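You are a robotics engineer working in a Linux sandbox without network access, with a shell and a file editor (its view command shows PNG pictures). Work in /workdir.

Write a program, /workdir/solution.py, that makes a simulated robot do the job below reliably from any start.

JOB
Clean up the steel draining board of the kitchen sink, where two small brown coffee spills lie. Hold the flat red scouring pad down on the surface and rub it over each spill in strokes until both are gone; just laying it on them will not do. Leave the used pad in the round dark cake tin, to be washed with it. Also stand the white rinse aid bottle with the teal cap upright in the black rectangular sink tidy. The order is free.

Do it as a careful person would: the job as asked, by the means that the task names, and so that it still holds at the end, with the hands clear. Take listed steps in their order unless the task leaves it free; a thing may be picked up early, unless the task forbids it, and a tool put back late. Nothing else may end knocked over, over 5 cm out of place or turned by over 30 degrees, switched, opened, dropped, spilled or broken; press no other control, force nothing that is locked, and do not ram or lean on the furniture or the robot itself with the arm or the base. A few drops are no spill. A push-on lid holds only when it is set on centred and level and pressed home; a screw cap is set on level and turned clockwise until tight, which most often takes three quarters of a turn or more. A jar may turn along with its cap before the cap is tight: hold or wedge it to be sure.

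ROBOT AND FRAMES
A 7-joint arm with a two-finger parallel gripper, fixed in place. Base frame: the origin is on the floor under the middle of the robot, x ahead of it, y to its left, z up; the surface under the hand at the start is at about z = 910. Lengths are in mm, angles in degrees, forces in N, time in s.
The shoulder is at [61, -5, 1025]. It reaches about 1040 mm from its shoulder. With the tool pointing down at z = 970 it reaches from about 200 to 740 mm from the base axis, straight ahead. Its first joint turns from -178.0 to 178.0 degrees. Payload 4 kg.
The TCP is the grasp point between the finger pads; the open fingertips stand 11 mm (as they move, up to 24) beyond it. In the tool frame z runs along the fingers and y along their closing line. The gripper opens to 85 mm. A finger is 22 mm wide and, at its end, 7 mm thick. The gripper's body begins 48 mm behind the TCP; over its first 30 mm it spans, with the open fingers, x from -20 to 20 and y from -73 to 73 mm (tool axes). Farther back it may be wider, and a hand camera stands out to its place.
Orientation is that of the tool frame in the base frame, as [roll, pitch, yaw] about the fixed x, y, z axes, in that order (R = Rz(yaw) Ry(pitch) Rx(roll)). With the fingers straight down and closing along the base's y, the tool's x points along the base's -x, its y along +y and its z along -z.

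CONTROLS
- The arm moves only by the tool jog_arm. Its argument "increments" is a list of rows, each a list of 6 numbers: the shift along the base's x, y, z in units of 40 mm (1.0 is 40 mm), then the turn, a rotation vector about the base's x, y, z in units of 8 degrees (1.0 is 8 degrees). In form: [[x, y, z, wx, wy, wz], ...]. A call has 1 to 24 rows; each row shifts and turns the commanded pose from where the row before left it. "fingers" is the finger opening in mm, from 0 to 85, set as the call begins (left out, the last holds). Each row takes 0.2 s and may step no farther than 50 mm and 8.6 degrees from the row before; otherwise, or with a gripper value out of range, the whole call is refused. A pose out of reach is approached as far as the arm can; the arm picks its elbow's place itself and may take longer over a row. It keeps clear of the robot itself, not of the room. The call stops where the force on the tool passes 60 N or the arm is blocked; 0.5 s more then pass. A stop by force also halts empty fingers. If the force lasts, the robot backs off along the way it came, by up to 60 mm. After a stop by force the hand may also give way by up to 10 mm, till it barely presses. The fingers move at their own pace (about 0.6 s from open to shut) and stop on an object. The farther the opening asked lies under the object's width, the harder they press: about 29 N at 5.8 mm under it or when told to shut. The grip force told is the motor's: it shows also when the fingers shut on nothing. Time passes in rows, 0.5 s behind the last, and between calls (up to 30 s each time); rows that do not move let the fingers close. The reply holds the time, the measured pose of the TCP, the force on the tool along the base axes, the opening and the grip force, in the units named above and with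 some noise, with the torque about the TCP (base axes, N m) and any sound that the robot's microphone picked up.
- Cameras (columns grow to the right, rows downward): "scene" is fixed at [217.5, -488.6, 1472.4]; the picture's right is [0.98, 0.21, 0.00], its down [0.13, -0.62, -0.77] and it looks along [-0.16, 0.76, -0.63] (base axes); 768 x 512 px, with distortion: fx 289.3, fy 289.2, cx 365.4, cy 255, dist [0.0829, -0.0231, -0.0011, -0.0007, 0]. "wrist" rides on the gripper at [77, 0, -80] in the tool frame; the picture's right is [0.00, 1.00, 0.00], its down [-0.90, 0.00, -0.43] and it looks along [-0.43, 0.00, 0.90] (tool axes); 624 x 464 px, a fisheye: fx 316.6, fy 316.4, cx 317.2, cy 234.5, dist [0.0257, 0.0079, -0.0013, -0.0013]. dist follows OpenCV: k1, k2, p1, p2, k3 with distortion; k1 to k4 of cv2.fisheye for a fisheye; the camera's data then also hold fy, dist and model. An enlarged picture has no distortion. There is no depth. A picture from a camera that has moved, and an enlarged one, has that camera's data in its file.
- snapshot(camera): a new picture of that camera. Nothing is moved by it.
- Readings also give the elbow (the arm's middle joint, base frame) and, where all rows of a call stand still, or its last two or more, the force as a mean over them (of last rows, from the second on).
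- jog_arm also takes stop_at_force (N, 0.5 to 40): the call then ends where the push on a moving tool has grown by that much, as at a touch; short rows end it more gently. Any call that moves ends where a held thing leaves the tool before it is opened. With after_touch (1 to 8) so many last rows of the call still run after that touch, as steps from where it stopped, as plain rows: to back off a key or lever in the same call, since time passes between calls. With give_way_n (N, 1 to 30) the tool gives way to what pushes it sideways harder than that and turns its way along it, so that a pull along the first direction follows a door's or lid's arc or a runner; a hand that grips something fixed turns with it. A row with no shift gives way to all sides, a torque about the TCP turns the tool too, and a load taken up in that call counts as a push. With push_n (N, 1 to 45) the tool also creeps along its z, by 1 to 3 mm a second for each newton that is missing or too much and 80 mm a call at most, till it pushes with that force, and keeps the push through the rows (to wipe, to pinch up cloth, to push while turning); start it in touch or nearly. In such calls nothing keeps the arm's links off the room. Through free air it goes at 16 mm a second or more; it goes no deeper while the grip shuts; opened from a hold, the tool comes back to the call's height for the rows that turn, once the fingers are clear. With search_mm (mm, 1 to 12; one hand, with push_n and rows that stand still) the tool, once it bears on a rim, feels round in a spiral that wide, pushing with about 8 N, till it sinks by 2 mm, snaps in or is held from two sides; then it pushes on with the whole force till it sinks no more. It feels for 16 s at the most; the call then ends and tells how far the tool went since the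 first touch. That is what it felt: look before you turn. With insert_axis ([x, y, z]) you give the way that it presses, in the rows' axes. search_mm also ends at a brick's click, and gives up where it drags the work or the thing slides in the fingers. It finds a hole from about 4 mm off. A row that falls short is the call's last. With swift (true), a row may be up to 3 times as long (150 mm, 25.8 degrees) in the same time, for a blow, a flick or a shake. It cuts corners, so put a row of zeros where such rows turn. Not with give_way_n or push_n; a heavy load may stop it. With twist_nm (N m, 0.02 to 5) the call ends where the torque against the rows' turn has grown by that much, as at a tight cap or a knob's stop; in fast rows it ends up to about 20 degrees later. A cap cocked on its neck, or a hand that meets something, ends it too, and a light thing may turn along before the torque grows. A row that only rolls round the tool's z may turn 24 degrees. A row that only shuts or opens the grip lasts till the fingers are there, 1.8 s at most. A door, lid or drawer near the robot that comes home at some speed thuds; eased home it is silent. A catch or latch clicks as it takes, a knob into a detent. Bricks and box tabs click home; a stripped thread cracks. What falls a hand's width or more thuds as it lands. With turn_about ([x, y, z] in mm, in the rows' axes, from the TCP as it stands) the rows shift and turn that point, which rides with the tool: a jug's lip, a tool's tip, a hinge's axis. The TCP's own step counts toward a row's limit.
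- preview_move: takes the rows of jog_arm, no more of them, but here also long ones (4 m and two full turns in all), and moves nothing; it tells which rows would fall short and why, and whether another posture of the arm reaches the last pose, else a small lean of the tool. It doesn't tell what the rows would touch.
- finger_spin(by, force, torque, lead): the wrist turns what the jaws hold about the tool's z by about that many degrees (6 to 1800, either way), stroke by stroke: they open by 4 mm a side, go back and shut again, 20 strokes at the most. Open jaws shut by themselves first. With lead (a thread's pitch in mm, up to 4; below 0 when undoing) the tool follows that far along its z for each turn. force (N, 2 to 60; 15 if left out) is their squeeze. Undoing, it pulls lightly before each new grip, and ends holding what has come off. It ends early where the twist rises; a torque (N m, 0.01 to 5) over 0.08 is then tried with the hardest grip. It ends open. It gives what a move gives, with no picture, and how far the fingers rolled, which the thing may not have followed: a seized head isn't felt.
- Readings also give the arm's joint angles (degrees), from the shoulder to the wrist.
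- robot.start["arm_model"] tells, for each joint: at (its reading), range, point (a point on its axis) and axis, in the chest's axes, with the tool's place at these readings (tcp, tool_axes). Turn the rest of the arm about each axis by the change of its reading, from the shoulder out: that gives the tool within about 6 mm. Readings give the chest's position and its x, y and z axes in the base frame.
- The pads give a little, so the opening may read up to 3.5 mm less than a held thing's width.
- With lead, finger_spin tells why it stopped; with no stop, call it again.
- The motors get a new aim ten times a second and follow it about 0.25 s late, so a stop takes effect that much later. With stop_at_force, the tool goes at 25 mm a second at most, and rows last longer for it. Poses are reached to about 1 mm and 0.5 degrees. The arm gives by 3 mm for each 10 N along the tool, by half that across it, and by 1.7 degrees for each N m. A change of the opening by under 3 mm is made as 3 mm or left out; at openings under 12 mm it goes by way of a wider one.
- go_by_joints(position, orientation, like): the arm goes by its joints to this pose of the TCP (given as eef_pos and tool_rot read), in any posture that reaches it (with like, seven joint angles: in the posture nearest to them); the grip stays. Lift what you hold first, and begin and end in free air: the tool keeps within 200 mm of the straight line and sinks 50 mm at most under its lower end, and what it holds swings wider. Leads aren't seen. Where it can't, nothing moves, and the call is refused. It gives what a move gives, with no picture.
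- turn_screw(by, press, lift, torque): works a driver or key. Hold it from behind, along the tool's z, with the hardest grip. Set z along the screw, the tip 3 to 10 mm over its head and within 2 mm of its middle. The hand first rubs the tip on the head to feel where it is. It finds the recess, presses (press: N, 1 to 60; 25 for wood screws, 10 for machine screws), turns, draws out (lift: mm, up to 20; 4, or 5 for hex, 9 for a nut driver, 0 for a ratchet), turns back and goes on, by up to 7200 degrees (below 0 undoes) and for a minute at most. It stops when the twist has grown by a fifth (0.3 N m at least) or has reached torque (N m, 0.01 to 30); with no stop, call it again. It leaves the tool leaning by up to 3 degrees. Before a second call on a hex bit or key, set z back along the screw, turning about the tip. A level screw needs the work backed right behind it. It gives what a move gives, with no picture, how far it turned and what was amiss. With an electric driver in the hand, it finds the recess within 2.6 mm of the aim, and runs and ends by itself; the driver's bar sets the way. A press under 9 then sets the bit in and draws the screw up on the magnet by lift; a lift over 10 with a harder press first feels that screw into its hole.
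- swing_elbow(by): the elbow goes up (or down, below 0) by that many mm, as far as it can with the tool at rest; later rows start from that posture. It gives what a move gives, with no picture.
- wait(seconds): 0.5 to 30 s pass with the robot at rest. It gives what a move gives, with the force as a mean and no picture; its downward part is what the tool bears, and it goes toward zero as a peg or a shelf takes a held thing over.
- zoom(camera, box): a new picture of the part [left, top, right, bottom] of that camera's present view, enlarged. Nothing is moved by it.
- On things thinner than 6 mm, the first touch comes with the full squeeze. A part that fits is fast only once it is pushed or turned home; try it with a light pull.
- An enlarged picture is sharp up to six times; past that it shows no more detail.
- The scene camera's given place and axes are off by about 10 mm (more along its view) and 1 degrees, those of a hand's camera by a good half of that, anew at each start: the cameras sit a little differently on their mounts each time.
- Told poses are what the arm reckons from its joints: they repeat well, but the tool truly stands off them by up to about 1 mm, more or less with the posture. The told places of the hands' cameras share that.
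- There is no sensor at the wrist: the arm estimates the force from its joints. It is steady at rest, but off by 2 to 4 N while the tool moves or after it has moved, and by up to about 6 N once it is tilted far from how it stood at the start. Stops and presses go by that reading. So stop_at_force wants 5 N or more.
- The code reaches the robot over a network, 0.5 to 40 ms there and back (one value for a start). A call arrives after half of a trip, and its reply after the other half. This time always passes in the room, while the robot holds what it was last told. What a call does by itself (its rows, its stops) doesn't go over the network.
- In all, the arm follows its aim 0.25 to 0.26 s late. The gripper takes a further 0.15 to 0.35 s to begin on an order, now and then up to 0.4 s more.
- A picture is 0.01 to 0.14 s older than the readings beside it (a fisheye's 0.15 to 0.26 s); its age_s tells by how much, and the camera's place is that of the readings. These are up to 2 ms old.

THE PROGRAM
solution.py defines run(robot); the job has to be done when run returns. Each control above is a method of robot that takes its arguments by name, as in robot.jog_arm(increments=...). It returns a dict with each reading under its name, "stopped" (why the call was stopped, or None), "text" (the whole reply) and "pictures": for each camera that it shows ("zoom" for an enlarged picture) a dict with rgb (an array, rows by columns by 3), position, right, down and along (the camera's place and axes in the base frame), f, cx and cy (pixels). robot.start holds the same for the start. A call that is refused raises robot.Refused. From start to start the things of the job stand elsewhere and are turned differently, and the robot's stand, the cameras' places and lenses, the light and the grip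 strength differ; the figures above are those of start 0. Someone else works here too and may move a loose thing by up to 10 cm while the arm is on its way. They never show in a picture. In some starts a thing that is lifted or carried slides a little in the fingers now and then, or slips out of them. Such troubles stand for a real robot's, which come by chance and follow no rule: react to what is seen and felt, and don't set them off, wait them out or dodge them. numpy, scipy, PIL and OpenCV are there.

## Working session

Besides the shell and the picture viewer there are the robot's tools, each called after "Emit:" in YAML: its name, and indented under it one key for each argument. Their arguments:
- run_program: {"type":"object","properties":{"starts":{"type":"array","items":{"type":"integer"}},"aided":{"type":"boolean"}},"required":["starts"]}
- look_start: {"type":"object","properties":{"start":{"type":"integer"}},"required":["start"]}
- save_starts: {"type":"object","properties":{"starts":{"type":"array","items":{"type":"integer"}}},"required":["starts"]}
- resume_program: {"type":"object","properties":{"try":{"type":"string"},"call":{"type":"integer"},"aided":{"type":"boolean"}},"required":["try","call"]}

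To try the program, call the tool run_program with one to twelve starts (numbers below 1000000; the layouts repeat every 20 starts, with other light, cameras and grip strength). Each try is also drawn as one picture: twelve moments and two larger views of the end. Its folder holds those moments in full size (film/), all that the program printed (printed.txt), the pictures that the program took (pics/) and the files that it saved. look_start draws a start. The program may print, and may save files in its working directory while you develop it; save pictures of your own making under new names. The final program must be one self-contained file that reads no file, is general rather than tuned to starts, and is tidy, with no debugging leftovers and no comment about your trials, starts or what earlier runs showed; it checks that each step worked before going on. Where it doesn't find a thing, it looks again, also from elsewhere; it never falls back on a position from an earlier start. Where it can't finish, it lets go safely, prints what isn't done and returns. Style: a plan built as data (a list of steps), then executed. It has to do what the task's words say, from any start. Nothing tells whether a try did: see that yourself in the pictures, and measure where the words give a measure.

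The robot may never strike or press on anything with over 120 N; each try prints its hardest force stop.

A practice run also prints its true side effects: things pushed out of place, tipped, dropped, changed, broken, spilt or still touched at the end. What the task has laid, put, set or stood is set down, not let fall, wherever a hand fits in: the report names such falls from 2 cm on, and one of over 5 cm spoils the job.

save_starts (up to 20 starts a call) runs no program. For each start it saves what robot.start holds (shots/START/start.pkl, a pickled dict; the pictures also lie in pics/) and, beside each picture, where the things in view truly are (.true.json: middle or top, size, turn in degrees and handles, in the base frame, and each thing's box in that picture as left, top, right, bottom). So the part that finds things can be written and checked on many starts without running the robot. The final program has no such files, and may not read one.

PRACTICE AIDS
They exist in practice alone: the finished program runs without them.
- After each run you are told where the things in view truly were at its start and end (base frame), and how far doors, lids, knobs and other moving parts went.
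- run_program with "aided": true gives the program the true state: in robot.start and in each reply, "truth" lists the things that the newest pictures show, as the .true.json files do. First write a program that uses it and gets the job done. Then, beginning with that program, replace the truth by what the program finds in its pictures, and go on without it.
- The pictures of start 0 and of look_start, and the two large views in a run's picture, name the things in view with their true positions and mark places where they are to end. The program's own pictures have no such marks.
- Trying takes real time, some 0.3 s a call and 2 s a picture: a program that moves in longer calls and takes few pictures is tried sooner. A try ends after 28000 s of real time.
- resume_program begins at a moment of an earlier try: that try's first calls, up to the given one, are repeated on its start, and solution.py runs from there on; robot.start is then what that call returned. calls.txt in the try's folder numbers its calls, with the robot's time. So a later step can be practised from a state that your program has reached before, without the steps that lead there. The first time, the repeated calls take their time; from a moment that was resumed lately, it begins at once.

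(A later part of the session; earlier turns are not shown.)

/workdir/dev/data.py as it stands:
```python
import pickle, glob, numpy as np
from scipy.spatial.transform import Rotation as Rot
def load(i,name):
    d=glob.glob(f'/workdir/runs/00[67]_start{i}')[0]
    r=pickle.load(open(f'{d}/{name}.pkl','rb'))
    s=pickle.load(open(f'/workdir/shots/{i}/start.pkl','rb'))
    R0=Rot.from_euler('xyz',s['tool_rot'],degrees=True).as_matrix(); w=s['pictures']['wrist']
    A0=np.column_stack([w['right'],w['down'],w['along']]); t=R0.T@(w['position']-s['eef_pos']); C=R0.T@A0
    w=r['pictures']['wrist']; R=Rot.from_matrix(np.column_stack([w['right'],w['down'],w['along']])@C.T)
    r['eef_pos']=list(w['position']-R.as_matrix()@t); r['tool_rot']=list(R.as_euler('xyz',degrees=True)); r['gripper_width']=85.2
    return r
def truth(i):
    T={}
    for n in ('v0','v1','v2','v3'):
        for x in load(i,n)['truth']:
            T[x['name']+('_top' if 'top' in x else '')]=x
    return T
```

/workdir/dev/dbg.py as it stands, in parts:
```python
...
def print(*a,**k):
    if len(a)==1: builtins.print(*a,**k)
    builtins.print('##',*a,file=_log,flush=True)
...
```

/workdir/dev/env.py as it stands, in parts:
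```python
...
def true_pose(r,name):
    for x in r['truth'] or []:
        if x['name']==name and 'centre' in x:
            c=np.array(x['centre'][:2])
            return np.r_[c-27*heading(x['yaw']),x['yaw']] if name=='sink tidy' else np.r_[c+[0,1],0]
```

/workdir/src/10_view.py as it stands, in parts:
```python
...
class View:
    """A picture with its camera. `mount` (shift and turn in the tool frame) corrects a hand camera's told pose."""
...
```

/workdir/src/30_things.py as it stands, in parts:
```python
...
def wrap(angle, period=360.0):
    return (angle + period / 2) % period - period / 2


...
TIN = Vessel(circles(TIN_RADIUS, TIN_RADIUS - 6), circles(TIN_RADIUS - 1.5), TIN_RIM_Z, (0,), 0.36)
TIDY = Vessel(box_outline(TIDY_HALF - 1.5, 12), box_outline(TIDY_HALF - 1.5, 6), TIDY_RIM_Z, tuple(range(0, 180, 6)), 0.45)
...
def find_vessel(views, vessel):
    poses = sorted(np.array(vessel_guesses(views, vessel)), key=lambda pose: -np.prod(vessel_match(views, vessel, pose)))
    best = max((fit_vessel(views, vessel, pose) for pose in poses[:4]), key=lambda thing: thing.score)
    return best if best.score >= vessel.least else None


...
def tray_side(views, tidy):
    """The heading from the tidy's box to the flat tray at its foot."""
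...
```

```bash
cd /workdir; cat > dev/t14.py <<'E'
exec(open('/workdir/dev/env.py').read())
M=pickle.load(open('/workdir/dev/mounts.pkl','rb'))
for i in range(20):
    m=M[i]; m=m[0] if isinstance(m,tuple) else m
    vs=[View(load(i,n),mount=m) for n in ('v0','v1','v2')]
    T=truth(i); tp=true_pose({'truth':[T['sink tidy']]},'sink tidy')
    t=time.time()
    f=find_vessel(vs,TIDY); y=tray_side(vs,f); g=find_vessel(vs,TIN); t=time.time()-t
    print(i,'tidy',tp,f'{f.score:.2f}',f.xy-tp[:2],round(wrap(y-tp[2])),'tin',T['cake tin']['centre'][:2],f'{g.score:.2f}',g.xy-T['cake tin']['centre'][:2],'bot',T.get('rinse aid bottle',{}).get('centre'),'pad',T['scouring pad']['centre'][:2],T['scouring pad'].get('yaw'),f'{t:.1f}s')
print(T.keys()); print(T['rinse aid bottle'],T['sink tidy'])
E
python dev/t14.py; cat runs/012_start3/printed.txt; cat runs/012_start3/log.txt | cut -c1-220
```

```text
0 tidy [700.6 -24.4 102. ] 0.76 [-1.5  0.1] 1 tin [722.0, 238.0] 0.59 [-0.8  1.2] bot [334.0, 423.0, 994.0] pad [508.0, 30.0] 180.0 0.9s
1 tidy [690.9  77.   68. ] 0.74 [ 1.2 -0.8] 1 tin [722.0, 338.0] 0.56 [ 1.3 -0.7] bot [431.0, 540.0, 994.0] pad [508.0, 130.0] 180.0 0.8s
2 tidy [689.3  38.7  18. ] 0.77 [-0.1  3.9] 1 tin [722.0, 288.0] 0.60 [2.1 3.7] bot [440.0, 540.0, 994.0] pad [508.0, 80.0] 180.0 0.9s
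3 tidy [ 734.9   27.4 -175. ] 0.62 [-2.2  1.4] 0 tin [722.0, 288.0] 0.55 [-1.5 -1. ] bot [256.0, 451.0, 994.0] pad [508.0, 80.0] 180.0 0.9s
4 tidy [744.   20.6   3. ] 0.69 [-2.5 -2.9] 1 tin [772.0, 288.0] 0.53 [-2.2 -4.8] bot [347.0, 464.0, 994.0] pad [558.0, 80.0] 180.0 0.9s
5 tidy [ 775.   19. -180.] 0.61 [-1.6  1.6] 0 tin [772.0, 288.0] 0.52 [-1.  -1.2] bot [551.0, 692.0, 994.0] pad [564.0, 92.0] 161.0 0.9s
6 tidy [751.8  82.6  70. ] 0.73 [ 2.5 -1.1] 0 tin [772.0, 338.0] 0.50 [ 3.2 -0.8] bot [401.0, 522.0, 994.0] pad [558.0, 130.0] 180.0 0.9s
7 tidy [729.  -49.1 158. ] 0.68 [-0.7 -0. ] 0 tin [722.0, 238.0] 0.61 [ 0.6 -0.4] bot [434.0, 473.0, 994.0] pad [506.0, 48.0] 95.0 0.9s
8 tidy [726.4  85.3 130. ] 0.69 [-0.9 -2.7] 0 tin [722.0, 338.0] 0.52 [ 0.2 -3.1] bot [284.0, 583.0, 994.0] pad [508.0, 130.0] 180.0 0.9s
9 tidy [727.6  -9.  -87. ] 0.74 [1.4 0. ] 0 tin [722.0, 238.0] 0.62 [ 2.4 -2. ] bot [397.0, 624.0, 994.0] pad [508.0, 30.0] 180.0 0.9s
10 tidy [820. 120. 180.] 0.63 [-0.8 -4.2] 0 tin [772.0, 338.0] 0.57 [ 0.9 -3.4] bot [669.0, 590.0, 994.0] pad [575.0, 129.0] -116.0 0.9s
11 tidy [ 731.7   68.3 -162. ] 0.66 [-0.8 -1.2] 0 tin [722.0, 288.0] 0.61 [0.9 0.1] bot [429.0, 593.0, 994.0] pad [525.0, 87.0] -65.0 0.9s
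12 tidy [694.   33.1 -75. ] 0.78 [1.4 0.5] 0 tin [722.0, 288.0] 0.59 [ 3.8 -0. ] bot [405.0, 465.0, 994.0] pad [508.0, 80.0] 180.0 0.9s
13 tidy [ 777.5  116.9 -113. ] 0.64 [-3.1  2.2] -1 tin [772.0, 338.0] 0.52 [-1.1  0.7] bot [427.0, 529.0, 994.0] pad [560.0, 120.0] -105.0 0.9s
14 tidy [802.9  99.2 174. ] 0.67 [ 0.6 -0. ] 1 tin [772.0, 338.0] 0.53 [ 0.3 -1.3] bot [328.0, 518.0, 994.0] pad [558.0, 130.0] 180.0 1.0s
15 tidy [729.  -32.4 164. ] 0.62 [-0.5  3.6] 0 tin [722.0, 238.0] 0.58 [1.4 0.6] bot [322.0, 460.0, 994.0] pad [515.0, 18.0] 121.0 1.0s
16 tidy [742.1  46.8 -73. ] 0.73 [-2.2  3.1] 0 tin [772.0, 288.0] 0.51 [0.3 2.9] bot [528.0, 390.0, 994.0] pad [558.0, 80.0] 180.0 1.0s
17 tidy [679.  -28.4  16. ] 0.71 [-3.5  2.5] 0 tin [722.0, 238.0] 0.56 [-2.4  1.1] bot [530.0, 454.0, 994.0] pad [517.0, 20.0] 107.0 1.0s
18 tidy [ 718.6   70.7 -170. ] 0.66 [-1.3 -0.6] 0 tin [722.0, 288.0] 0.55 [-1.2 -0.1] bot [446.0, 463.0, 994.0] pad [508.0, 80.0] 180.0 1.0s
19 tidy [767.8 -58.3 173. ] 0.64 [ 3.3 -0.4] 1 tin [729.0, 170.0] 0.44 [ 0.1 -1.2] bot [455.0, 624.0, 994.0] pad [490.0, 26.0] -82.0 0.9s
dict_keys(['rinse aid bottle', 'scouring pad', 'cake tin_top', 'cake tin', 'sink tidy', 'soap dispenser pump', 'sink tidy_top', 'soap dispenser', 'lid', 'hand gel bottle', 'plug', 'pot plant', 'kitchen sink tap spout', 'cleaning wipes tub'])
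{'name': 'rinse aid bottle', 'centre': [455.0, 624.0, 994.0], 'size': [52.0, 52.0, 168.0], 'yaw': 157.0, 'tilt': 0, 'foot_top_z': [910.0, 1078.0]} {'name': 'sink tidy', 'centre': [741.0, -55.0, 959.0], 'size': [145.0, 150.0, 100.0], 'yaw': 173.0, 'tilt': 1, 'foot_top_z': [908.0, 1010.0]}
fixtures <725.1,292.9 yaw 2 s 0.92> <737.3,28.4 yaw -175 s 1.09>
bottle 130 <255.1,452.4 yaw 0 s 0.00>
bottle 50 <254.9,452.2 yaw 0 s 0.00>
bottle 0 <254.9,451.7 yaw 0 s 0.00>
caps [array([ 3.2, -1.2, -4.4])]
caps [array([ 3.2, -1.4, -4.1])]
caps []
fixtures <725.5,292.2 yaw -1 s 1.01> <737.3,28.5 yaw -175 s 1.19>
caps [array([ 4.2, -0.6, -6.2])]
foot 911.5999999999999 stopped in row 12: the force on the tool changed by as much as was asked; the commanded pose now lies on the row's line, as far along as the tool got
fixtures None None
bottle <737.0,29.2 yaw 0 s 0.00>
fixtures <725.8,292.8 yaw 4 s 0.71> <738.9,28.2 yaw -175 s 0.85>
spills [(array([512. , -25.5]), array([568. ,  24.5])), (array([508. , 228.5]), array([570. , 278.5]))] <509.9,79.6 yaw 0 s 1.00>
route (np.float64(50.10922360286676), [(array([509.9,  79.6]), -135), (array([509.9,  79.6]), -135), (array([521.5, 126.4]), -135), (array([521.5, 126.4]), np.float64(-45.307453428892074)), (array([531.5, 126.4]), np.float64(-45.307453428892074))])
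pad 1030 <506.8,78.2 yaw 0 s 0.97>
pad 962 <534.0,17.1 yaw -0 s 0.80>
route (np.float64(50.11568719587709), [(array([533. ,  16.8]), -47), (array([521.5,  16.8]), -47), (array([521.5, 126.4]), -47), (array([521.5, 126.4]), np.float64(-136.47709347076363)), (array([531.5, 126.4]), np.float64(-136.47709347076363))])
pad 1030 <536.5,18.1 yaw -1 s 0.93>
pad 962 <536.4,18.1 yaw -1 s 0.72>
pad None <536.0,18.4 yaw -0 s 0.55>
route (np.float64(50.1133719366179), [(array([536.8,  17.9]), -47.0), (array([521.5,  17.9]), -47.0), (array([521.5, 126.4]), -47.0), (array([521.5, 126.4]), np.float64(-136.55426877940317)), (array([531.5, 126.4]), np.float64(-136.55426877940317))])
stains [(array([500. , -81.5]), array([582. , -33.5]), 2636), (array([504. , 226.5]), array([566. , 276.5]), 2440)] <529.8,127.4 yaw -90 s 1.00>
pad 1030 <528.2,125.9 yaw -90 s 0.93>
pad 962 <528.1,125.5 yaw -89 s 0.55>
pad None <528.5,125.8 yaw -90 s 0.50>
lane 541.0 541.0 (np.float64(2.4934747294972794), np.float64(-82.50652527050272))
pad <543.2,121.8 yaw 90 s 0.53> [541.9 123.2 933.1]
lane 535.0 535.0 (np.float64(191.49347472949728), np.float64(276.4934747294973))
pad <534.1,134.9 yaw -89 s 0.50> [534.6 133.  933.1]
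stains [] <533.7,128.5 yaw -90 s 1.00>
pad 1030 <532.0,126.7 yaw -90 s 1.00>
pad 962 <532.6,126.3 yaw -89 s 0.68>
pad None <533.1,127.0 yaw -88 s 0.55>
pinch 7.4
tin <724.0,291.1 yaw 2 s 0.92>
The job is done.
1 jog 1 {'fingers': 85} t 1.2 p [242.1, 287.4, 1230.0] r [-180, 0, 180] F [1.3, 0.0, 3.0] w 85.0 0.0 q [57, 5, 0, 66, 0, 107, 122]  
2 go_ 0 {'position': [560.0, 140.0, 1220.0]} t 9.4 p [560.0, 139.7, 1220.4] r [-180, -25, 0] F [4.1, 0.4, 0.1] w 85.0 0.1 q [5, 12, -21, 66, 15, 78, -25]  
3 jog 1  t 10.1 p [560.5, 140.3, 1219.6] r [180, -25, 0] F [4.2, 0.7, -0.7] w 85.0 0.1 q [5, 13, -21, 65, 15, 79, -25]  
4 jog 1  t 10.9 p [560.6, 140.3, 1219.5] r [180, -25, 0] F [4.0, 0.7, -0.6] w 85.0 0.0 q [5, 13, -21, 65, 15, 79, -25]  
5 snap [('rinse aid', [256.0, 451.0, 994.0], 123.0, 0), ('scouring ', [508.0, 80.0, 913.0], 180.0, 0), ('sink tidy', [708.0, 25.0, 958.0], -175.0, 0), ('cake tin', [722.0, 288.0, 949.0], 180.0, 2)]
6 jog 5  t 12.4 p [650.0, 29.5, 1190.6] r [-180, -25, 0] F [2.6, -0.7, -0.6] w 85.0 0.0 q [-8, 22, -20, 58, 11, 75, -9]  
7 jog 1  t 13.2 p [649.7, 29.8, 1190.3] r [-180, -25, 0] F [3.6, 0.1, -0.5] w 85.0 0.1 q [-8, 22, -20, 59, 11, 75, -9]  
8 snap [('rinse aid', [256.0, 451.0, 994.0], 123.0, 0), ('scouring ', [508.0, 80.0, 913.0], 180.0, 0), ('sink tidy', [708.0, 25.0, 958.0], -175.0, 0), ('cake tin', [722.0, 288.0, 949.0], 180.0, 2)]
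9 jog 7  t 15.1 p [639.4, 239.6, 1190.1] r [180, -25, 15] F [2.3, 0.1, -0.8] w 85.0 0.1 q [13, 28, -22, 49, 17, 79, -15]  
10 jog 1  t 15.9 p [639.4, 239.4, 1189.9] r [-180, -25, 15] F [2.5, 0.6, -1.2] w 85.0 0.0 q [13, 28, -22, 49, 17, 79, -15]  
11 snap [('rinse aid', [256.0, 451.0, 994.0], 123.0, 0), ('scouring ', [508.0, 80.0, 913.0], 180.0, 0), ('cake tin', [722.0, 288.0, 949.0], 180.0, 2), ('sink tidy', [708.0, 25.0, 958.0], -175.0, 0)]
## fixtures <725.1,292.9 yaw 2 s 0.92> <737.3,28.4 yaw -175 s 1.09>
12 jog 10 {'fingers': 85} t 19.7 p [329.8, 330.7, 1199.6] r [-180, -48, 52] F [2.1, -2.5, 1.6] w 85.0 0.0 q [9, -18, -25, 109, -28, 42, 28]  
13 jog 1  t 20.5 p [330.7, 330.8, 1199.5] r [-180, -48, 52] F [2.4, -2.0, 1.4] w 85.0 0.1 q [9, -18, -25, 109, -28, 42, 28]  
14 snap [('rinse aid', [256.0, 451.0, 994.0], 123.0, 0), ('scouring ', [508.0, 80.0, 913.0], 180.0, 0)]
15 jog 5  t 22.3 p [256.2, 452.4, 1193.0] r [180, -42, 67] F [1.8, -1.1, 1.3] w 85.0 0.2 q [8, -4, -52, 96, -9, 44, 8]  
16 jog 1  t 23.0 p [256.3, 452.1, 1193.0] r [180, -42, 67] F [1.7, -1.1, 1.4] w 85.0 0.0 q [8, -4, -52, 96, -9, 44, 8]  
17 snap [('rinse aid', [256.0, 451.0, 994.0], 123.0, 0), ('scouring ', [508.0, 80.0, 913.0], 180.0, 0)]
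## bottle 130 <255.1,452.4 yaw 0 s 0.00>
18 jog 3  t 24.5 p [254.4, 452.3, 1111.8] r [-180, -42, 67] F [2.6, 1.0, 0.4] w 85.0 0.1 q [9, 0, -55, 109, -4, 28, 5]  
19 jog 1  t 25.3 p [254.5, 452.5, 1111.9] r [-180, -42, 67] F [2.6, 1.0, 0.4] w 85.0 0.0 q [9, 0, -55, 109, -4, 28, 5]  
20 snap [('rinse aid', [256.0, 451.0, 994.0], 123.0, 0), ('scouring ', [508.0, 80.0, 913.0], 180.0, 0)]
## bottle 50 <254.9,452.2 yaw 0 s 0.00>
21 jog 2 {'stop_at_force': 8} t 27.9 p [255.4, 452.4, 1061.4] r [180, -42, 67] F [2.3, -0.8, 0.1] w 85.0 0.0 q [16, 4, -52, 116, 12, 19, -10]  
22 jog 1  t 28.6 p [255.5, 452.4, 1061.5] r [180, -42, 67] F [2.3, -0.7, 0.1] w 85.0 0.0 q [16, 4, -52, 116, 12, 19, -10]  
23 snap [('rinse aid', [256.0, 451.0, 994.0], 123.0, 0), ('scouring ', [508.0, 80.0, 913.0], 180.0, 0)]
## bottle 0 <254.9,451.7 yaw 0 s 0.00>
24 jog 5 {'fingers': 0} t 31.1 p [255.5, 452.5, 1061.6] r [180, -42, 67] F [2.3, -0.9, 0.6] w 30.8 22.6 q [16, 4, -52, 116, 12, 19, -10]  
25 jog 1  t 31.8 p [255.5, 452.5, 1061.6] r [180, -42, 67] F [2.4, -0.7, 0.5] w 30.8 22.6 q [16, 4, -52, 116, 12, 19, -10]  
26 snap [('rinse aid', [256.0, 451.0, 994.0], 123.0, 0), ('scouring ', [508.0, 80.0, 913.0], 180.0, 0)]
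## caps [array([ 3.2, -1.2, -4.4])]
27 jog 4  t 33.3 p [255.1, 452.7, 1094.5] r [180, -42, 67] F [2.3, -1.1, -3.0] w 30.8 22.5 q [11, 1, -55, 111, 2, 25, -1]  
28 jog 1  t 34.0 p [255.2, 452.6, 1094.0] r [180, -42, 67] F [2.2, -1.1, -3.0] w 30.8 23.2 q [11, 1, -55, 111, 2, 25, -1]  
29 snap [('rinse aid', [255.0, 451.0, 1026.0], 123.0, 0), ('scouring ', [508.0, 80.0, 913.0], 180.0, 0)]
## caps [array([ 3.2, -1.4, -4.1])]
30 jog 24  t 39.6 p [550.2, 81.4, 1094.4] r [180, -42, 10] F [3.2, -0.3, -2.3] w 30.8 22.9 q [-19, 0, -28, 112, 1, 25, 0]  
31 jog 2  t 40.6 p [550.1, 28.0, 1093.6] r [-180, -42, 3] F [4.4, -0.7, -3.0] w 30.8 23.6 q [-22, 0, -24, 113, -1, 24, 1]  
32 jog 1  t 41.3 p [550.4, 28.4, 1093.8] r [-180, -42, 3] F [4.1, -0.7, -3.0] w 30.8 22.4 q [-22, 0, -24, 113, -1, 24, 1]  
33 snap [('rinse aid', [550.0, 28.0, 1026.0], 60.0, 0), ('scouring ', [508.0, 80.0, 913.0], 180.0, 0), ('sink tidy', [708.0, 25.0, 958.0], -175.0, 0), ('cake tin', [722.0, 288.0, 949.0], 180.0, 2)]
## caps []
34 jog 4  t 42.8 p [549.8, 28.4, 1190.7] r [180, -42, 4] F [2.9, -1.9, -3.8] w 30.8 22.2 q [-22, -3, -23, 97, -3, 43, 3]  
35 jog 1  t 43.5 p [549.9, 28.5, 1190.5] r [180, -42, 4] F [2.7, -1.7, -3.8] w 30.8 22.7 q [-22, -3, -23, 97, -3, 43, 3]  
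36 snap [('rinse aid', [549.0, 28.0, 1123.0], 60.0, 0), ('scouring ', [508.0, 80.0, 913.0], 180.0, 0), ('sink tidy', [708.0, 25.0, 958.0], -175.0, 0), ('cake tin', [722.0, 288.0, 949.0], 180.0, 2)]
## fixtures <725.5,292.2 yaw -1 s 1.01> <737.3,28.5 yaw -175 s 1.19>
37 jog 8  t 46.2 p [738.0, 28.4, 1190.2] r [180, -42, 2] F [0.8, -2.0, -2.7] w 30.8 23.0 q [-13, 24, -26, 66, 17, 49, -10]  
38 jog 1  t 46.9 p [737.4, 28.2, 1189.4] r [180, -42, 2] F [2.1, -1.8, -4.0] w 30.8 23.1 q [-13, 24, -26, 66, 17, 49, -10]  
39 snap [('rinse aid', [736.0, 28.0, 1122.0], 59.0, 0), ('scouring ', [508.0, 80.0, 913.0], 180.0, 0), ('sink tidy', [708.0, 25.0, 958.0], -175.0, 0), ('cake tin', [722.0, 288.0, 949.0], 180.0, 2)]
## caps [array([ 4.2, -0.6, -6.2])]
40 jog 3 {'stop_at_force': 7} t 51.6 p [737.4, 28.9, 1088.5] r [180, -42, 2] F [2.9, -0.8, -2.8] w 30.8 22.7 q [-12, 25, -22, 82, 20, 32, -15]  
41 jog 13 {'stop_at_force': 5} t 54.6 p [737.2, 28.6, 1063.6] r [180, -42, 3] F [3.4, -2.3, -2.4] w 30.8 22.6 q [-11, 26, -20, 85, 21, 28, -17] stopped in row 12: the force on the tool changed by as much  
## foot 911.5999999999999 stopped in row 12: the force on the tool changed by as much as was asked; the commanded pose now lies on the row's line, as far along as the tool got
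42 jog 1  t 55.3 p [737.6, 28.5, 1063.5] r [-180, -42, 2] F [3.2, -2.1, -4.1] w 30.8 23.1 q [-11, 26, -21, 85, 21, 28, -16]  
43 snap [('rinse aid', [736.0, 28.0, 996.0], 59.0, 0), ('scouring ', [508.0, 80.0, 913.0], 180.0, 0), ('sink tidy', [708.0, 25.0, 958.0], -175.0, 0), ('cake tin', [722.0, 288.0, 949.0], 180.0, 2)]
## fixtures None None
44 jog 4 {'fingers': 70} t 57.7 p [737.6, 28.5, 1063.6] r [-180, -42, 2] F [3.8, -2.1, -1.1] w 69.8 0.0 q [-11, 26, -21, 85, 21, 28, -16]  
45 jog 5  t 59.2 p [737.3, 28.0, 1153.9] r [-180, -42, 2] F [1.8, 0.3, 0.2] w 69.8 0.1 q [-12, 24, -24, 72, 17, 44, -11]  
46 jog 1  t 60.0 p [737.4, 28.2, 1153.6] r [-180, -42, 2] F [1.1, 0.7, 0.0] w 69.4 0.2 q [-12, 24, -24, 72, 17, 43, -11]  
47 snap [('rinse aid', [737.0, 28.0, 996.0], 59.0, 0), ('scouring ', [508.0, 80.0, 913.0], 180.0, 0), ('sink tidy', [708.0, 25.0, 958.0], -175.0, 0), ('cake tin', [722.0, 288.0, 949.0], 180.0, 2)]
## bottle <737.0,29.2 yaw 0 s 0.00>
48 jog 8 {'fingers': 85} t 62.2 p [469.6, 8.9, 1170.5] r [-180, -26, 0] F [1.9, 0.6, -0.7] w 85.0 0.0 q [-24, -5, -22, 93, -3, 65, 2]  
49 jog 1  t 62.9 p [469.7, 8.9, 1170.4] r [-180, -25, 0] F [2.2, 0.8, -0.8] w 85.0 0.0 q [-24, -4, -22, 93, -3, 65, 2]  
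50 snap [('rinse aid', [737.0, 28.0, 996.0], 59.0, 0), ('scouring ', [508.0, 80.0, 913.0], 180.0, 0), ('sink tidy', [708.0, 25.0, 958.0], -175.0, 0), ('cake tin', [722.0, 288.0, 949.0], 180.0, 2)]
51 jog 4 {'fingers': 85} t 64.3 p [470.3, 131.0, 1169.8] r [180, -25, 0] F [2.1, 1.0, -0.3] w 85.0 0.1 q [-13, 0, -38, 88, 11, 68, -26]  
52 jog 1  t 65.0 p [470.1, 130.4, 1169.8] r [-180, -25, 0] F [1.9, 0.7, 0.1] w 85.0 0.0 q [-13, 0, -37, 89, 11, 68, -26]  
53 snap [('rinse aid', [737.0, 28.0, 996.0], 59.0, 0), ('scouring ', [508.0, 80.0, 913.0], 180.0, 0), ('sink tidy', [708.0, 25.0, 958.0], -175.0, 0), ('cake tin', [722.0, 288.0, 949.0], 180.0, 2)]
54 jog 4 {'fingers': 85} t 66.4 p [470.4, 252.7, 1170.0] r [180, -25, 0] F [2.1, -1.9, -0.8] w 85.0 0.1 q [4, 13, -48, 78, 30, 77, -54]  
55 jog 1  t 67.1 p [470.4, 252.5, 1170.0] r [-180, -25, 0] F [2.6, -2.3, -0.4] w 85.0 0.2 q [4, 13, -48, 78, 30, 77, -54]  
56 snap [('rinse aid', [737.0, 28.0, 996.0], 59.0, 0), ('scouring ', [508.0, 80.0, 913.0], 180.0, 0), ('cake tin', [722.0, 288.0, 949.0], 180.0, 2), ('sink tidy', [708.0, 25.0, 958.0], -175.0, 0)]
## fixtures <725.8,292.8 yaw 4 s 0.71> <738.9,28.2 yaw -175 s 0.85>
## spills [(array([512. , -25.5]), array([568. ,  24.5])), (array([508. , 228.5]), array([570. , 278.5]))] <509.9,79.6 yaw 0 s 1.00>
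## route (np.float64(50.10922360286676), [(array([509.9,  79.6]), -135), (array([509.9,  79.6]), -135), (array([521.5, 126.4]), -135), (array([521.5, 126.4]), np.float64(-45.307453428892074)), (array([531.5, 126.4]), np.
57 jog 18 {'fingers': 50.0} t 72.8 p [510.2, 79.4, 1136.4] r [-180, 0, -135] F [1.5, 0.9, 1.4] w 50.3 0.1 q [-2, 21, -19, 65, 6, 94, -150]  
58 jog 4 {'fingers': 50.0} t 74.1 p [509.0, 79.4, 1029.8] r [180, 0, -135] F [0.3, 2.6, 1.6] w 50.3 0.1 q [-3, 22, -20, 82, 7, 76, -151]  
59 jog 1  t 74.9 p [509.1, 79.4, 1030.2] r [180, 0, -135] F [0.4, 2.7, 1.6] w 50.3 0.0 q [-3, 22, -20, 82, 7, 76, -151]  
< truncated lines 134-160 >
...[180, 0, -136] F [-1.8, 2.3, 11.0] w 51.5 2.4 q [10, 30, -7, 87, 4, 62, -154]  
80 jog 3  t 98.5 p [531.3, 126.6, 1003.2] r [-180, 0, -137] F [2.0, 0.9, 2.6] w 49.9 0.0 q [10, 26, -6, 80, 3, 73, -154] stopped in row 3: the held thing left the tool; the commande 
81 jog 1  t 99.2 p [531.3, 126.6, 1003.2] r [-180, 0, -137] F [1.5, 1.4, 3.1] w 49.9 0.1 q [10, 26, -6, 80, 3, 73, -154]  
82 snap [('rinse aid', [737.0, 28.0, 996.0], 59.0, 0), ('scouring ', [529.0, 127.0, 912.0], [[480.0, 53.0, 916.0], [578.0, 53.0, 916.0], [577.0, 201.0, 916.0], [480.0, 201.0, 916.0]], None), ('sink tidy', [708.0, 25.0, 9
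83 jog 4  t 100.7 p [531.4, 126.8, 1134.9] r [-180, 0, -137] F [0.7, -0.3, 0.8] w 49.9 0.0 q [12, 24, -5, 58, 2, 96, -153]  
84 jog 18 {'fingers': 85} t 104.8 p [457.6, 4.3, 1120.5] r [-180, -25, 0] F [3.2, 0.7, 0.7] w 84.6 0.1 q [2, -6, 1, 104, 0, 57, 0]  
85 jog 1  t 105.5 p [457.8, 4.3, 1120.4] r [-180, -25, 0] F [3.1, 0.8, 0.8] w 84.6 0.1 q [2, -6, 1, 104, 0, 57, 0]  
86 snap [('rinse aid', [737.0, 28.0, 996.0], 59.0, 0), ('scouring ', [529.0, 127.0, 912.0], [[480.0, 53.0, 916.0], [578.0, 53.0, 916.0], [577.0, 201.0, 916.0], [480.0, 201.0, 916.0]], None), ('sink tidy', [708.0, 25.0, 9
87 jog 4 {'fingers': 85} t 106.9 p [457.4, 126.5, 1120.1] r [180, -25, 0] F [3.4, -0.5, -0.7] w 84.6 0.2 q [10, -1, -14, 100, 11, 59, -28]  
88 jog 1  t 107.6 p [457.4, 126.3, 1120.0] r [-180, -25, 0] F [3.3, -0.3, -1.5] w 84.6 0.1 q [10, -2, -13, 100, 11, 59, -28]  
89 snap [('rinse aid', [737.0, 28.0, 996.0], 59.0, 0), ('scouring ', [529.0, 127.0, 912.0], [[480.0, 53.0, 916.0], [578.0, 53.0, 916.0], [577.0, 201.0, 916.0], [480.0, 201.0, 916.0]], None), ('sink tidy', [708.0, 25.0, 9
90 jog 4 {'fingers': 85} t 109.2 p [458.1, 248.1, 1120.1] r [-180, -25, 0] F [3.6, 0.6, 0.3] w 84.6 0.1 q [23, 8, -23, 89, 23, 65, -51]  
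91 jog 1  t 109.9 p [458.1, 248.2, 1119.8] r [-180, -25, 0] F [3.6, 0.7, 0.3] w 84.6 0.1 q [23, 8, -23, 89, 23, 65, -51]  
92 snap [('rinse aid', [737.0, 28.0, 996.0], 59.0, 0), ('scouring ', [529.0, 127.0, 912.0], [[480.0, 53.0, 916.0], [578.0, 53.0, 916.0], [577.0, 201.0, 916.0], [480.0, 201.0, 916.0]], None), ('cake tin', [722.0, 288.0, 9
## stains [(array([500. , -81.5]), array([582. , -33.5]), 2636), (array([504. , 226.5]), array([566. , 276.5]), 2440)] <529.8,127.4 yaw -90 s 1.00>
93 jog 1  t 111.0 p [458.1, 248.3, 1135.5] r [-180, -25, 0] F [2.5, 1.7, 1.5] w 84.6 0.1 q [23, 8, -23, 86, 22, 68, -50]  
94 jog 12 {'fingers': 50.0} t 114.0 p [530.1, 126.9, 1135.6] r [180, 0, -90] F [2.7, 1.8, 0.8] w 49.9 0.1 q [12, 25, -4, 58, 1, 97, -105]  
95 jog 4 {'fingers': 50.0} t 115.3 p [529.8, 127.7, 1029.9] r [180, 0, -90] F [2.2, 0.8, 3.0] w 49.9 0.1 q [12, 25, -3, 76, 1, 77, -106]  
96 jog 1  t 116.0 p [530.1, 127.4, 1029.6] r [180, 0, -90] F [2.0, 0.8, 3.0] w 49.9 0.0 q [12, 25, -3, 76, 1, 77, -106]  
97 snap [('rinse aid', [737.0, 28.0, 996.0], 59.0, 0), ('scouring ', [529.0, 127.0, 912.0], [[480.0, 53.0, 916.0], [578.0, 53.0, 916.0], [577.0, 201.0, 916.0], [480.0, 201.0, 916.0]], None), ('sink tidy', [708.0, 25.0, 9
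## pad 1030 <528.2,125.9 yaw -90 s 0.93>
98 jog 2 {'fingers': 50.0} t 117.1 p [527.8, 125.7, 962.1] r [180, 0, -90] F [1.8, 0.3, 1.1] w 49.9 0.0 q [12, 27, -3, 85, 1, 66, -106]  
99 jog 1  t 117.8 p [527.7, 125.6, 962.3] r [180, 0, -90] F [1.6, 0.4, 0.8] w 49.9 0.1 q [12, 27, -3, 85, 1, 66, -106]  
100 snap [('rinse aid', [737.0, 28.0, 996.0], 59.0, 0), ('scouring ', [529.0, 127.0, 912.0], [[480.0, 53.0, 916.0], [578.0, 53.0, 916.0], [577.0, 201.0, 916.0], [480.0, 201.0, 916.0]], None), ('sink tidy', [708.0, 25.0, 
## pad 962 <528.1,125.5 yaw -89 s 0.55>
101 jog 14 {'stop_at_force': 5} t 120.4 p [528.4, 125.6, 934.6] r [-180, 0, -89] F [1.5, 0.5, 3.2] w 49.9 0.7 q [11, 29, -4, 88, 2, 62, -106] stopped in row 10: the force on the tool changed by as much  
102 jog 1  t 121.1 p [528.4, 125.6, 934.6] r [-180, 0, -89] F [1.6, 0.6, 3.0] w 49.9 0.8 q [11, 29, -4, 88, 2, 62, -106]  
103 snap [('rinse aid', [737.0, 28.0, 996.0], 59.0, 0), ('scouring ', [529.0, 127.0, 913.0], [[480.0, 54.0, 909.0], [578.0, 54.0, 909.0], [577.0, 200.0, 909.0], [480.0, 200.0, 909.0]], None), ('sink tidy', [708.0, 25.0, 
## pad None <528.5,125.8 yaw -90 s 0.50>
104 jog 4 {'push_n': 10.0} t 122.6 p [528.5, 125.8, 933.1] r [-180, 0, -89] F [1.6, -0.1, 9.9] w 50.7 1.5 q [11, 29, -4, 88, 2, 61, -106]  
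## lane 541.0 541.0 (np.float64(2.4934747294972794), np.float64(-82.50652527050272))
105 jog 24 {'push_n': 10.0} t 128.0 p [541.4, -69.1, 933.3] r [-180, 0, -90] F [3.9, -3.2, 10.7] w 49.5 1.7 q [-7, 29, 0, 88, 0, 61, -81]  
106 jog 24 {'push_n': 10.0} t 133.3 p [541.6, -1.7, 933.3] r [-180, -1, -90] F [3.2, -4.3, 11.6] w 49.9 1.7 q [1, 28, 2, 89, 0, 61, -89]  
107 jog 24 {'push_n': 10.0} t 138.6 p [541.5, -62.6, 933.1] r [-180, 0, -90] F [2.5, 8.5, 11.3] w 49.9 1.2 q [-4, 29, 4, 88, -2, 61, -79]  
108 jog 12 {'push_n': 10.0} t 141.6 p [542.0, 122.7, 933.2] r [-180, 0, -90] F [0.6, -2.4, 9.2] w 49.9 1.4 q [17, 30, 4, 86, -2, 62, -102]  
109 jog 1  t 142.3 p [541.9, 123.2, 933.1] r [-180, 0, -90] F [0.8, -2.9, 9.7] w 49.9 1.4 q [17, 30, 4, 86, -2, 62, -102]  
110 snap [('rinse aid', [737.0, 28.0, 996.0], 59.0, 0), ('scouring ', [543.0, 123.0, 913.0], [[495.0, 50.0, 913.0], [592.0, 50.0, 914.0], [592.0, 195.0, 910.0], [495.0, 195.0, 910.0]], None), ('sink tidy', [708.0, 25.0, 
## pad <543.2,121.8 yaw 90 s 0.53> [541.9 123.2 933.1]
## lane 535.0 535.0 (np.float64(191.49347472949728), np.float64(276.4934747294973))
111 jog 24 {'push_n': 10.0} t 147.8 p [534.3, 216.1, 933.4] r [180, 1, -90] F [1.6, 5.5, 9.8] w 49.9 1.1 q [27, 33, 5, 80, -4, 65, -110]  
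112 jog 24 {'push_n': 10.0} t 153.2 p [535.5, 242.7, 932.8] r [180, 0, -90] F [3.0, -3.2, 11.2] w 49.9 1.8 q [31, 35, 7, 77, -4, 67, -113]  
113 jog 24 {'push_n': 10.0} t 158.5 p [534.0, 246.2, 933.4] r [180, 1, -90] F [2.4, 5.5, 7.3] w 49.5 1.0 q [31, 35, 8, 78, -5, 66, -112]  
114 jog 6 {'push_n': 10.0} t 160.2 p [534.7, 133.1, 933.1] r [180, 1, -90] F [0.9, 5.8, 12.3] w 49.9 1.3 q [21, 30, 9, 87, -6, 62, -100]  
115 jog 1  t 161.0 p [534.6, 133.0, 933.1] r [180, 1, -90] F [0.8, 5.7, 12.0] w 49.9 1.2 q [21, 30, 9, 87, -6, 62, -100]  
116 snap [('rinse aid', [737.0, 28.0, 996.0], 59.0, 0), ('scouring ', [534.0, 135.0, 914.0], [[486.0, 62.0, 910.0], [584.0, 63.0, 910.0], [582.0, 209.0, 915.0], [485.0, 208.0, 915.0]], None), ('sink tidy', [708.0, 25.0, 
## pad <534.1,134.9 yaw -89 s 0.50> [534.6 133.  933.1]
117 jog 1 {'push_n': 10.0} t 161.8 p [531.7, 126.0, 933.3] r [-180, 0, -90] F [3.9, 4.2, 8.3] w 49.9 1.5 q [21, 29, 9, 88, -5, 62, -100]  
118 jog 6  t 163.6 p [530.1, 122.6, 1130.6] r [180, 0, -90] F [3.0, -1.0, 0.3] w 49.1 0.0 q [20, 24, 11, 59, -4, 96, -101]  
119 jog 12 {'fingers': 85} t 166.5 p [458.6, 4.9, 1119.8] r [-180, -25, 0] F [2.2, -0.7, -1.3] w 85.0 0.1 q [12, -6, 10, 104, 2, 57, -2]  
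120 jog 1  t 167.2 p [459.0, 5.4, 1119.8] r [-180, -25, 0] F [2.4, -0.3, -1.5] w 85.0 0.0 q [12, -6, 10, 104, 2, 57, -2]  
121 snap [('rinse aid', [737.0, 28.0, 996.0], 59.0, 0), ('scouring ', [533.0, 128.0, 912.0], [[485.0, 54.0, 916.0], [582.0, 54.0, 916.0], [581.0, 202.0, 916.0], [484.0, 201.0, 916.0]], None), ('sink tidy', [708.0, 25.0, 
122 jog 4 {'fingers': 85} t 168.6 p [457.2, 127.8, 1119.8] r [-180, -25, 0] F [3.9, -0.5, 0.0] w 85.0 0.2 q [20, -2, -4, 100, 11, 59, -29]  
123 jog 1  t 169.3 p [457.5, 126.7, 1119.9] r [-180, -25, 0] F [5.2, -0.9, -0.5] w 85.0 0.0 q [20, -2, -4, 100, 11, 59, -28]  
124 snap [('rinse aid', [737.0, 28.0, 996.0], 59.0, 0), ('scouring ', [533.0, 128.0, 912.0], [[485.0, 54.0, 916.0], [582.0, 54.0, 916.0], [581.0, 202.0, 916.0], [484.0, 201.0, 916.0]], None), ('sink tidy', [708.0, 25.0, 
125 jog 4 {'fingers': 85} t 170.8 p [457.6, 248.3, 1120.0] r [180, -25, 0] F [2.6, -1.1, 1.7] w 85.0 0.1 q [31, 7, -13, 89, 21, 65, -50]  
126 jog 1  t 171.5 p [457.7, 248.3, 1120.2] r [180, -25, 0] F [3.2, -0.8, 1.3] w 85.0 0.0 q [31, 7, -13, 89, 21, 65, -50]  
127 snap [('rinse aid', [737.0, 28.0, 996.0], 59.0, 0), ('scouring ', [533.0, 128.0, 912.0], [[485.0, 54.0, 916.0], [582.0, 54.0, 916.0], [581.0, 202.0, 916.0], [484.0, 201.0, 916.0]], None), ('cake tin', [722.0, 288.0, 
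## stains [] <533.7,128.5 yaw -90 s 1.00>
128 jog 1  t 172.7 p [458.0, 248.5, 1134.5] r [-180, -25, 0] F [4.0, -0.6, 0.1] w 85.0 0.1 q [31, 7, -13, 87, 20, 67, -49]  
129 jog 5 {'fingers': 85} t 174.2 p [560.2, 139.0, 1220.6] r [180, -25, 0] F [2.6, 2.5, -0.7] w 85.0 0.1 q [15, 12, -6, 65, 10, 78, -21]  
130 jog 1  t 174.9 p [559.5, 139.4, 1220.6] r [180, -25, 0] F [2.3, 3.0, -0.9] w 85.0 0.1 q [15, 12, -6, 66, 10, 78, -21]  
131 snap [('rinse aid', [737.0, 28.0, 996.0], 59.0, 0), ('scouring ', [533.0, 128.0, 912.0], [[485.0, 54.0, 916.0], [582.0, 54.0, 916.0], [581.0, 202.0, 916.0], [484.0, 201.0, 916.0]], None), ('sink tidy', [708.0, 25.0, 
132 jog 12 {'fingers': 85} t 178.1 p [517.8, 127.9, 1135.3] r [-180, 0, -90] F [2.9, 0.3, 1.9] w 85.0 0.1 q [19, 22, 7, 61, -2, 95, -102]  
133 jog 4 {'fingers': 85} t 179.4 p [517.6, 127.4, 1029.8] r [180, 0, -90] F [3.9, 2.1, 1.4] w 85.0 0.1 q [20, 23, 7, 79, -3, 77, -102]  
134 jog 1  t 180.1 p [517.5, 127.2, 1030.1] r [180, 0, -90] F [4.1, 2.1, 1.2] w 85.0 0.1 q [20, 23, 7, 79, -3, 77, -102]  
135 snap [('rinse aid', [737.0, 28.0, 996.0], 59.0, 0), ('scouring ', [533.0, 128.0, 912.0], [[485.0, 54.0, 916.0], [582.0, 54.0, 916.0], [581.0, 202.0, 916.0], [484.0, 201.0, 916.0]], None), ('sink tidy', [708.0, 25.0, 
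## pad 1030 <532.0,126.7 yaw -90 s 1.00>
136 jog 2 {'fingers': 85} t 181.2 p [514.4, 126.5, 962.0] r [180, 0, -90] F [3.7, 0.0, 0.9] w 85.0 0.1 q [20, 26, 7, 88, -3, 65, -101]  
137 jog 1  t 181.9 p [514.3, 126.3, 962.0] r [180, 0, -90] F [3.9, -0.1, 0.3] w 85.0 0.0 q [20, 26, 7, 88, -3, 65, -101]  
138 snap [('rinse aid', [737.0, 28.0, 996.0], 59.0, 0), ('scouring ', [533.0, 128.0, 912.0], [[485.0, 54.0, 916.0], [582.0, 54.0, 916.0], [581.0, 202.0, 916.0], [484.0, 201.0, 916.0]], None), ('sink tidy', [708.0, 25.0, 
## pad 962 <532.6,126.3 yaw -89 s 0.68>
139 jog 14 {'stop_at_force': 5} t 185.0 p [516.5, 126.6, 923.2] r [-180, 0, -89] F [2.3, 1.7, 4.6] w 85.0 0.4 q [20, 28, 7, 92, -3, 59, -100] stopped in row 12: the force on the tool changed by as much  
140 jog 1  t 185.7 p [516.4, 126.6, 923.2] r [-180, 0, -89] F [2.5, 1.6, 4.6] w 85.0 0.9 q [20, 28, 7, 92, -3, 59, -100]  
141 snap [('rinse aid', [737.0, 28.0, 996.0], 59.0, 0), ('scouring ', [534.0, 128.0, 913.0], [[486.0, 53.0, 916.0], [584.0, 56.0, 909.0], [583.0, 201.0, 910.0], [485.0, 202.0, 916.0]], None), ('sink tidy', [708.0, 25.0, 
## pad None <533.1,127.0 yaw -88 s 0.55>
142 jog 4 {'push_n': 12.0} t 187.2 p [517.6, 126.5, 920.5] r [-179, 0, -89] F [3.5, 0.4, 8.3] w 86.6 1.9 q [20, 28, 7, 92, -3, 58, -101]  
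143 jog 6 {'push_n': 12.0, 'fingers': 0} t 193.7 p [519.9, 127.3, 935.6] r [-179, 0, -89] F [5.1, 2.6, 12.1] w 8.6 9.9 q [20, 27, 7, 91, -3, 60, -101]  
144 jog 4  t 195.0 p [516.0, 126.5, 968.9] r [-180, 0, -89] F [4.1, 1.4, 0.0] w 7.4 8.6 q [20, 25, 7, 87, -3, 66, -101]  
## pinch 7.4
145 jog 4  t 196.3 p [516.3, 126.3, 1020.5] r [-180, 0, -89] F [1.6, 0.6, 0.3] w 7.4 9.7 q [20, 23, 8, 81, -3, 75, -101]  
146 jog 1  t 197.1 p [516.3, 126.6, 1019.9] r [-180, 0, -89] F [1.4, 0.6, 0.2] w 7.4 8.6 q [20, 23, 8, 81, -3, 75, -101]  
147 snap [('rinse aid', [737.0, 28.0, 996.0], 59.0, 0), ('scouring ', [517.0, 128.0, 997.0], [[483.0, 66.0, 1013.0], [537.0, 54.0, 959.0], [534.0, 200.0, 958.0], [479.0, 190.0, 1018.0]], None), ('sink tidy', [708.0, 25.0
148 jog 8  t 199.3 p [529.4, 206.7, 1100.3] r [-168, 0, -66] F [1.3, 0.6, 0.7] w 7.4 8.7 q [25, 18, 2, 75, 0, 74, -88]  
149 jog 1  t 200.0 p [529.6, 206.6, 1100.2] r [-168, 0, -66] F [1.6, 0.5, 0.7] w 7.4 8.7 q [25, 18, 2, 75, 0, 74, -88]  
150 snap [('rinse aid', [737.0, 28.0, 996.0], 59.0, 0), ('scouring ', [534.0, 210.0, 1077.0], [[525.0, 138.0, 1086.0], [587.0, 153.0, 1044.0], [528.0, 287.0, 1043.0], [471.0, 251.0, 1090.0]], None), ('cake tin', [722.0, 
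## tin <724.0,291.1 yaw 2 s 0.92>
151 jog 8  t 202.2 p [694.9, 278.7, 1099.8] r [-164, 0, -66] F [2.0, 1.2, 0.3] w 7.4 8.0 q [24, 45, 3, 30, -3, 87, -88]  
152 jog 1  t 203.0 p [694.7, 278.9, 1100.3] r [-163, 0, -66] F [2.3, 1.4, 0.6] w 7.4 9.2 q [24, 45, 3, 30, -3, 87, -88]  
153 snap [('rinse aid', [737.0, 28.0, 996.0], 59.0, 0), ('scouring ', [701.0, 283.0, 1078.0], [[691.0, 211.0, 1084.0], [756.0, 227.0, 1045.0], [697.0, 361.0, 1046.0], [638.0, 324.0, 1088.0]], None), ('cake tin', [722.0, 
154 jog 7  t 205.0 p [695.1, 277.1, 1009.4] r [-168, 0, -66] F [1.4, 0.5, -0.3] w 7.4 8.9 q [24, 48, 3, 40, -3, 79, -88]  
155 jog 1  t 205.7 p [694.8, 277.6, 1009.7] r [-168, 0, -66] F [1.1, 0.3, -0.7] w 7.4 8.4 q [24, 48, 3, 40, -3, 79, -88]  
156 snap [('rinse aid', [737.0, 28.0, 996.0], 59.0, 0), ('scouring ', [699.0, 281.0, 987.0], [[689.0, 209.0, 996.0], [751.0, 224.0, 951.0], [693.0, 358.0, 953.0], [637.0, 322.0, 1000.0]], None), ('cake tin', [722.0, 288.
157 jog 2 {'stop_at_force': 8} t 208.9 p [694.2, 278.5, 944.9] r [-168, 0, -66] F [1.6, -0.7, 1.6] w 7.4 8.5 q [25, 49, 3, 50, -3, 68, -88]  
158 jog 1  t 209.6 p [694.3, 278.3, 944.6] r [-168, 0, -66] F [1.7, -0.7, 2.4] w 7.4 9.2 q [25, 49, 3, 50, -3, 68, -88]  
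159 snap [('rinse aid', [737.0, 28.0, 996.0], 59.0, 0), ('scouring ', [702.0, 283.0, 930.0], [[683.0, 212.0, 930.0], [768.0, 233.0, 922.0], [710.0, 365.0, 926.0], [633.0, 317.0, 930.0]], None), ('cake tin', [722.0, 288.0
160 jog 4 {'fingers': 40} t 211.6 p [694.4, 278.2, 944.6] r [-168, 0, -66] F [4.1, 0.1, 0.1] w 39.8 0.2 q [25, 49, 3, 50, -3, 68, -88]  
161 jog 1  t 212.3 p [694.4, 278.2, 944.6] r [-168, 0, -66] F [4.0, -0.1, -0.1] w 39.8 0.0 q [25, 49, 3, 50, -3, 68, -88]  
162 snap [('rinse aid', [737.0, 28.0, 996.0], 59.0, 0), ('scouring ', [728.0, 292.0, 920.0], [[723.0, 204.0, 920.0], [808.0, 252.0, 922.0], [734.0, 381.0, 920.0], [649.0, 332.0, 918.0]], None), ('cake tin', [720.0, 288.0
163 jog 14  t 215.9 p [695.1, 278.2, 1135.0] r [-159, 0, -66] F [1.9, 0.2, 0.9] w 39.8 0.1 q [25, 41, 4, 34, -3, 83, -88]  
164 jog 9 {'fingers': 85} t 218.2 p [634.3, 291.6, 1169.1] r [180, -30, 0] F [5.4, 1.0, -3.2] w 84.6 0.1 q [33, 28, -2, 53, 19, 73, -36]  
165 jog 1  t 218.9 p [634.0, 291.3, 1169.4] r [-180, -30, 0] F [4.9, 1.3, -2.9] w 84.6 0.1 q [33, 28, -2, 53, 18, 73, -37]  
166 snap [('rinse aid', [737.0, 28.0, 996.0], 59.0, 0), ('scouring ', [728.0, 292.0, 920.0], [[723.0, 204.0, 920.0], [808.0, 252.0, 922.0], [734.0, 381.0, 920.0], [649.0, 332.0, 918.0]], None), ('cake tin', [720.0, 288.0
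167 jog 6 {'fingers': 85} t 220.8 p [559.7, 139.6, 1219.8] r [-180, -25, 0] F [3.2, 1.1, 0.6] w 84.6 0.0 q [18, 11, -2, 66, 9, 78, -21]  
168 jog 1  t 221.6 p [560.4, 140.1, 1220.1] r [180, -25, 0] F [2.7, 0.2, 1.4] w 84.6 0.0 q [18, 12, -2, 66, 9, 78, -21]  
169 snap [('rinse aid', [737.0, 28.0, 996.0], 59.0, 0), ('scouring ', [728.0, 292.0, 920.0], [[723.0, 204.0, 920.0], [808.0, 252.0, 922.0], [734.0, 381.0, 920.0], [649.0, 332.0, 918.0]], None), ('sink tidy', [708.0, 25.0
## The job is done.
```

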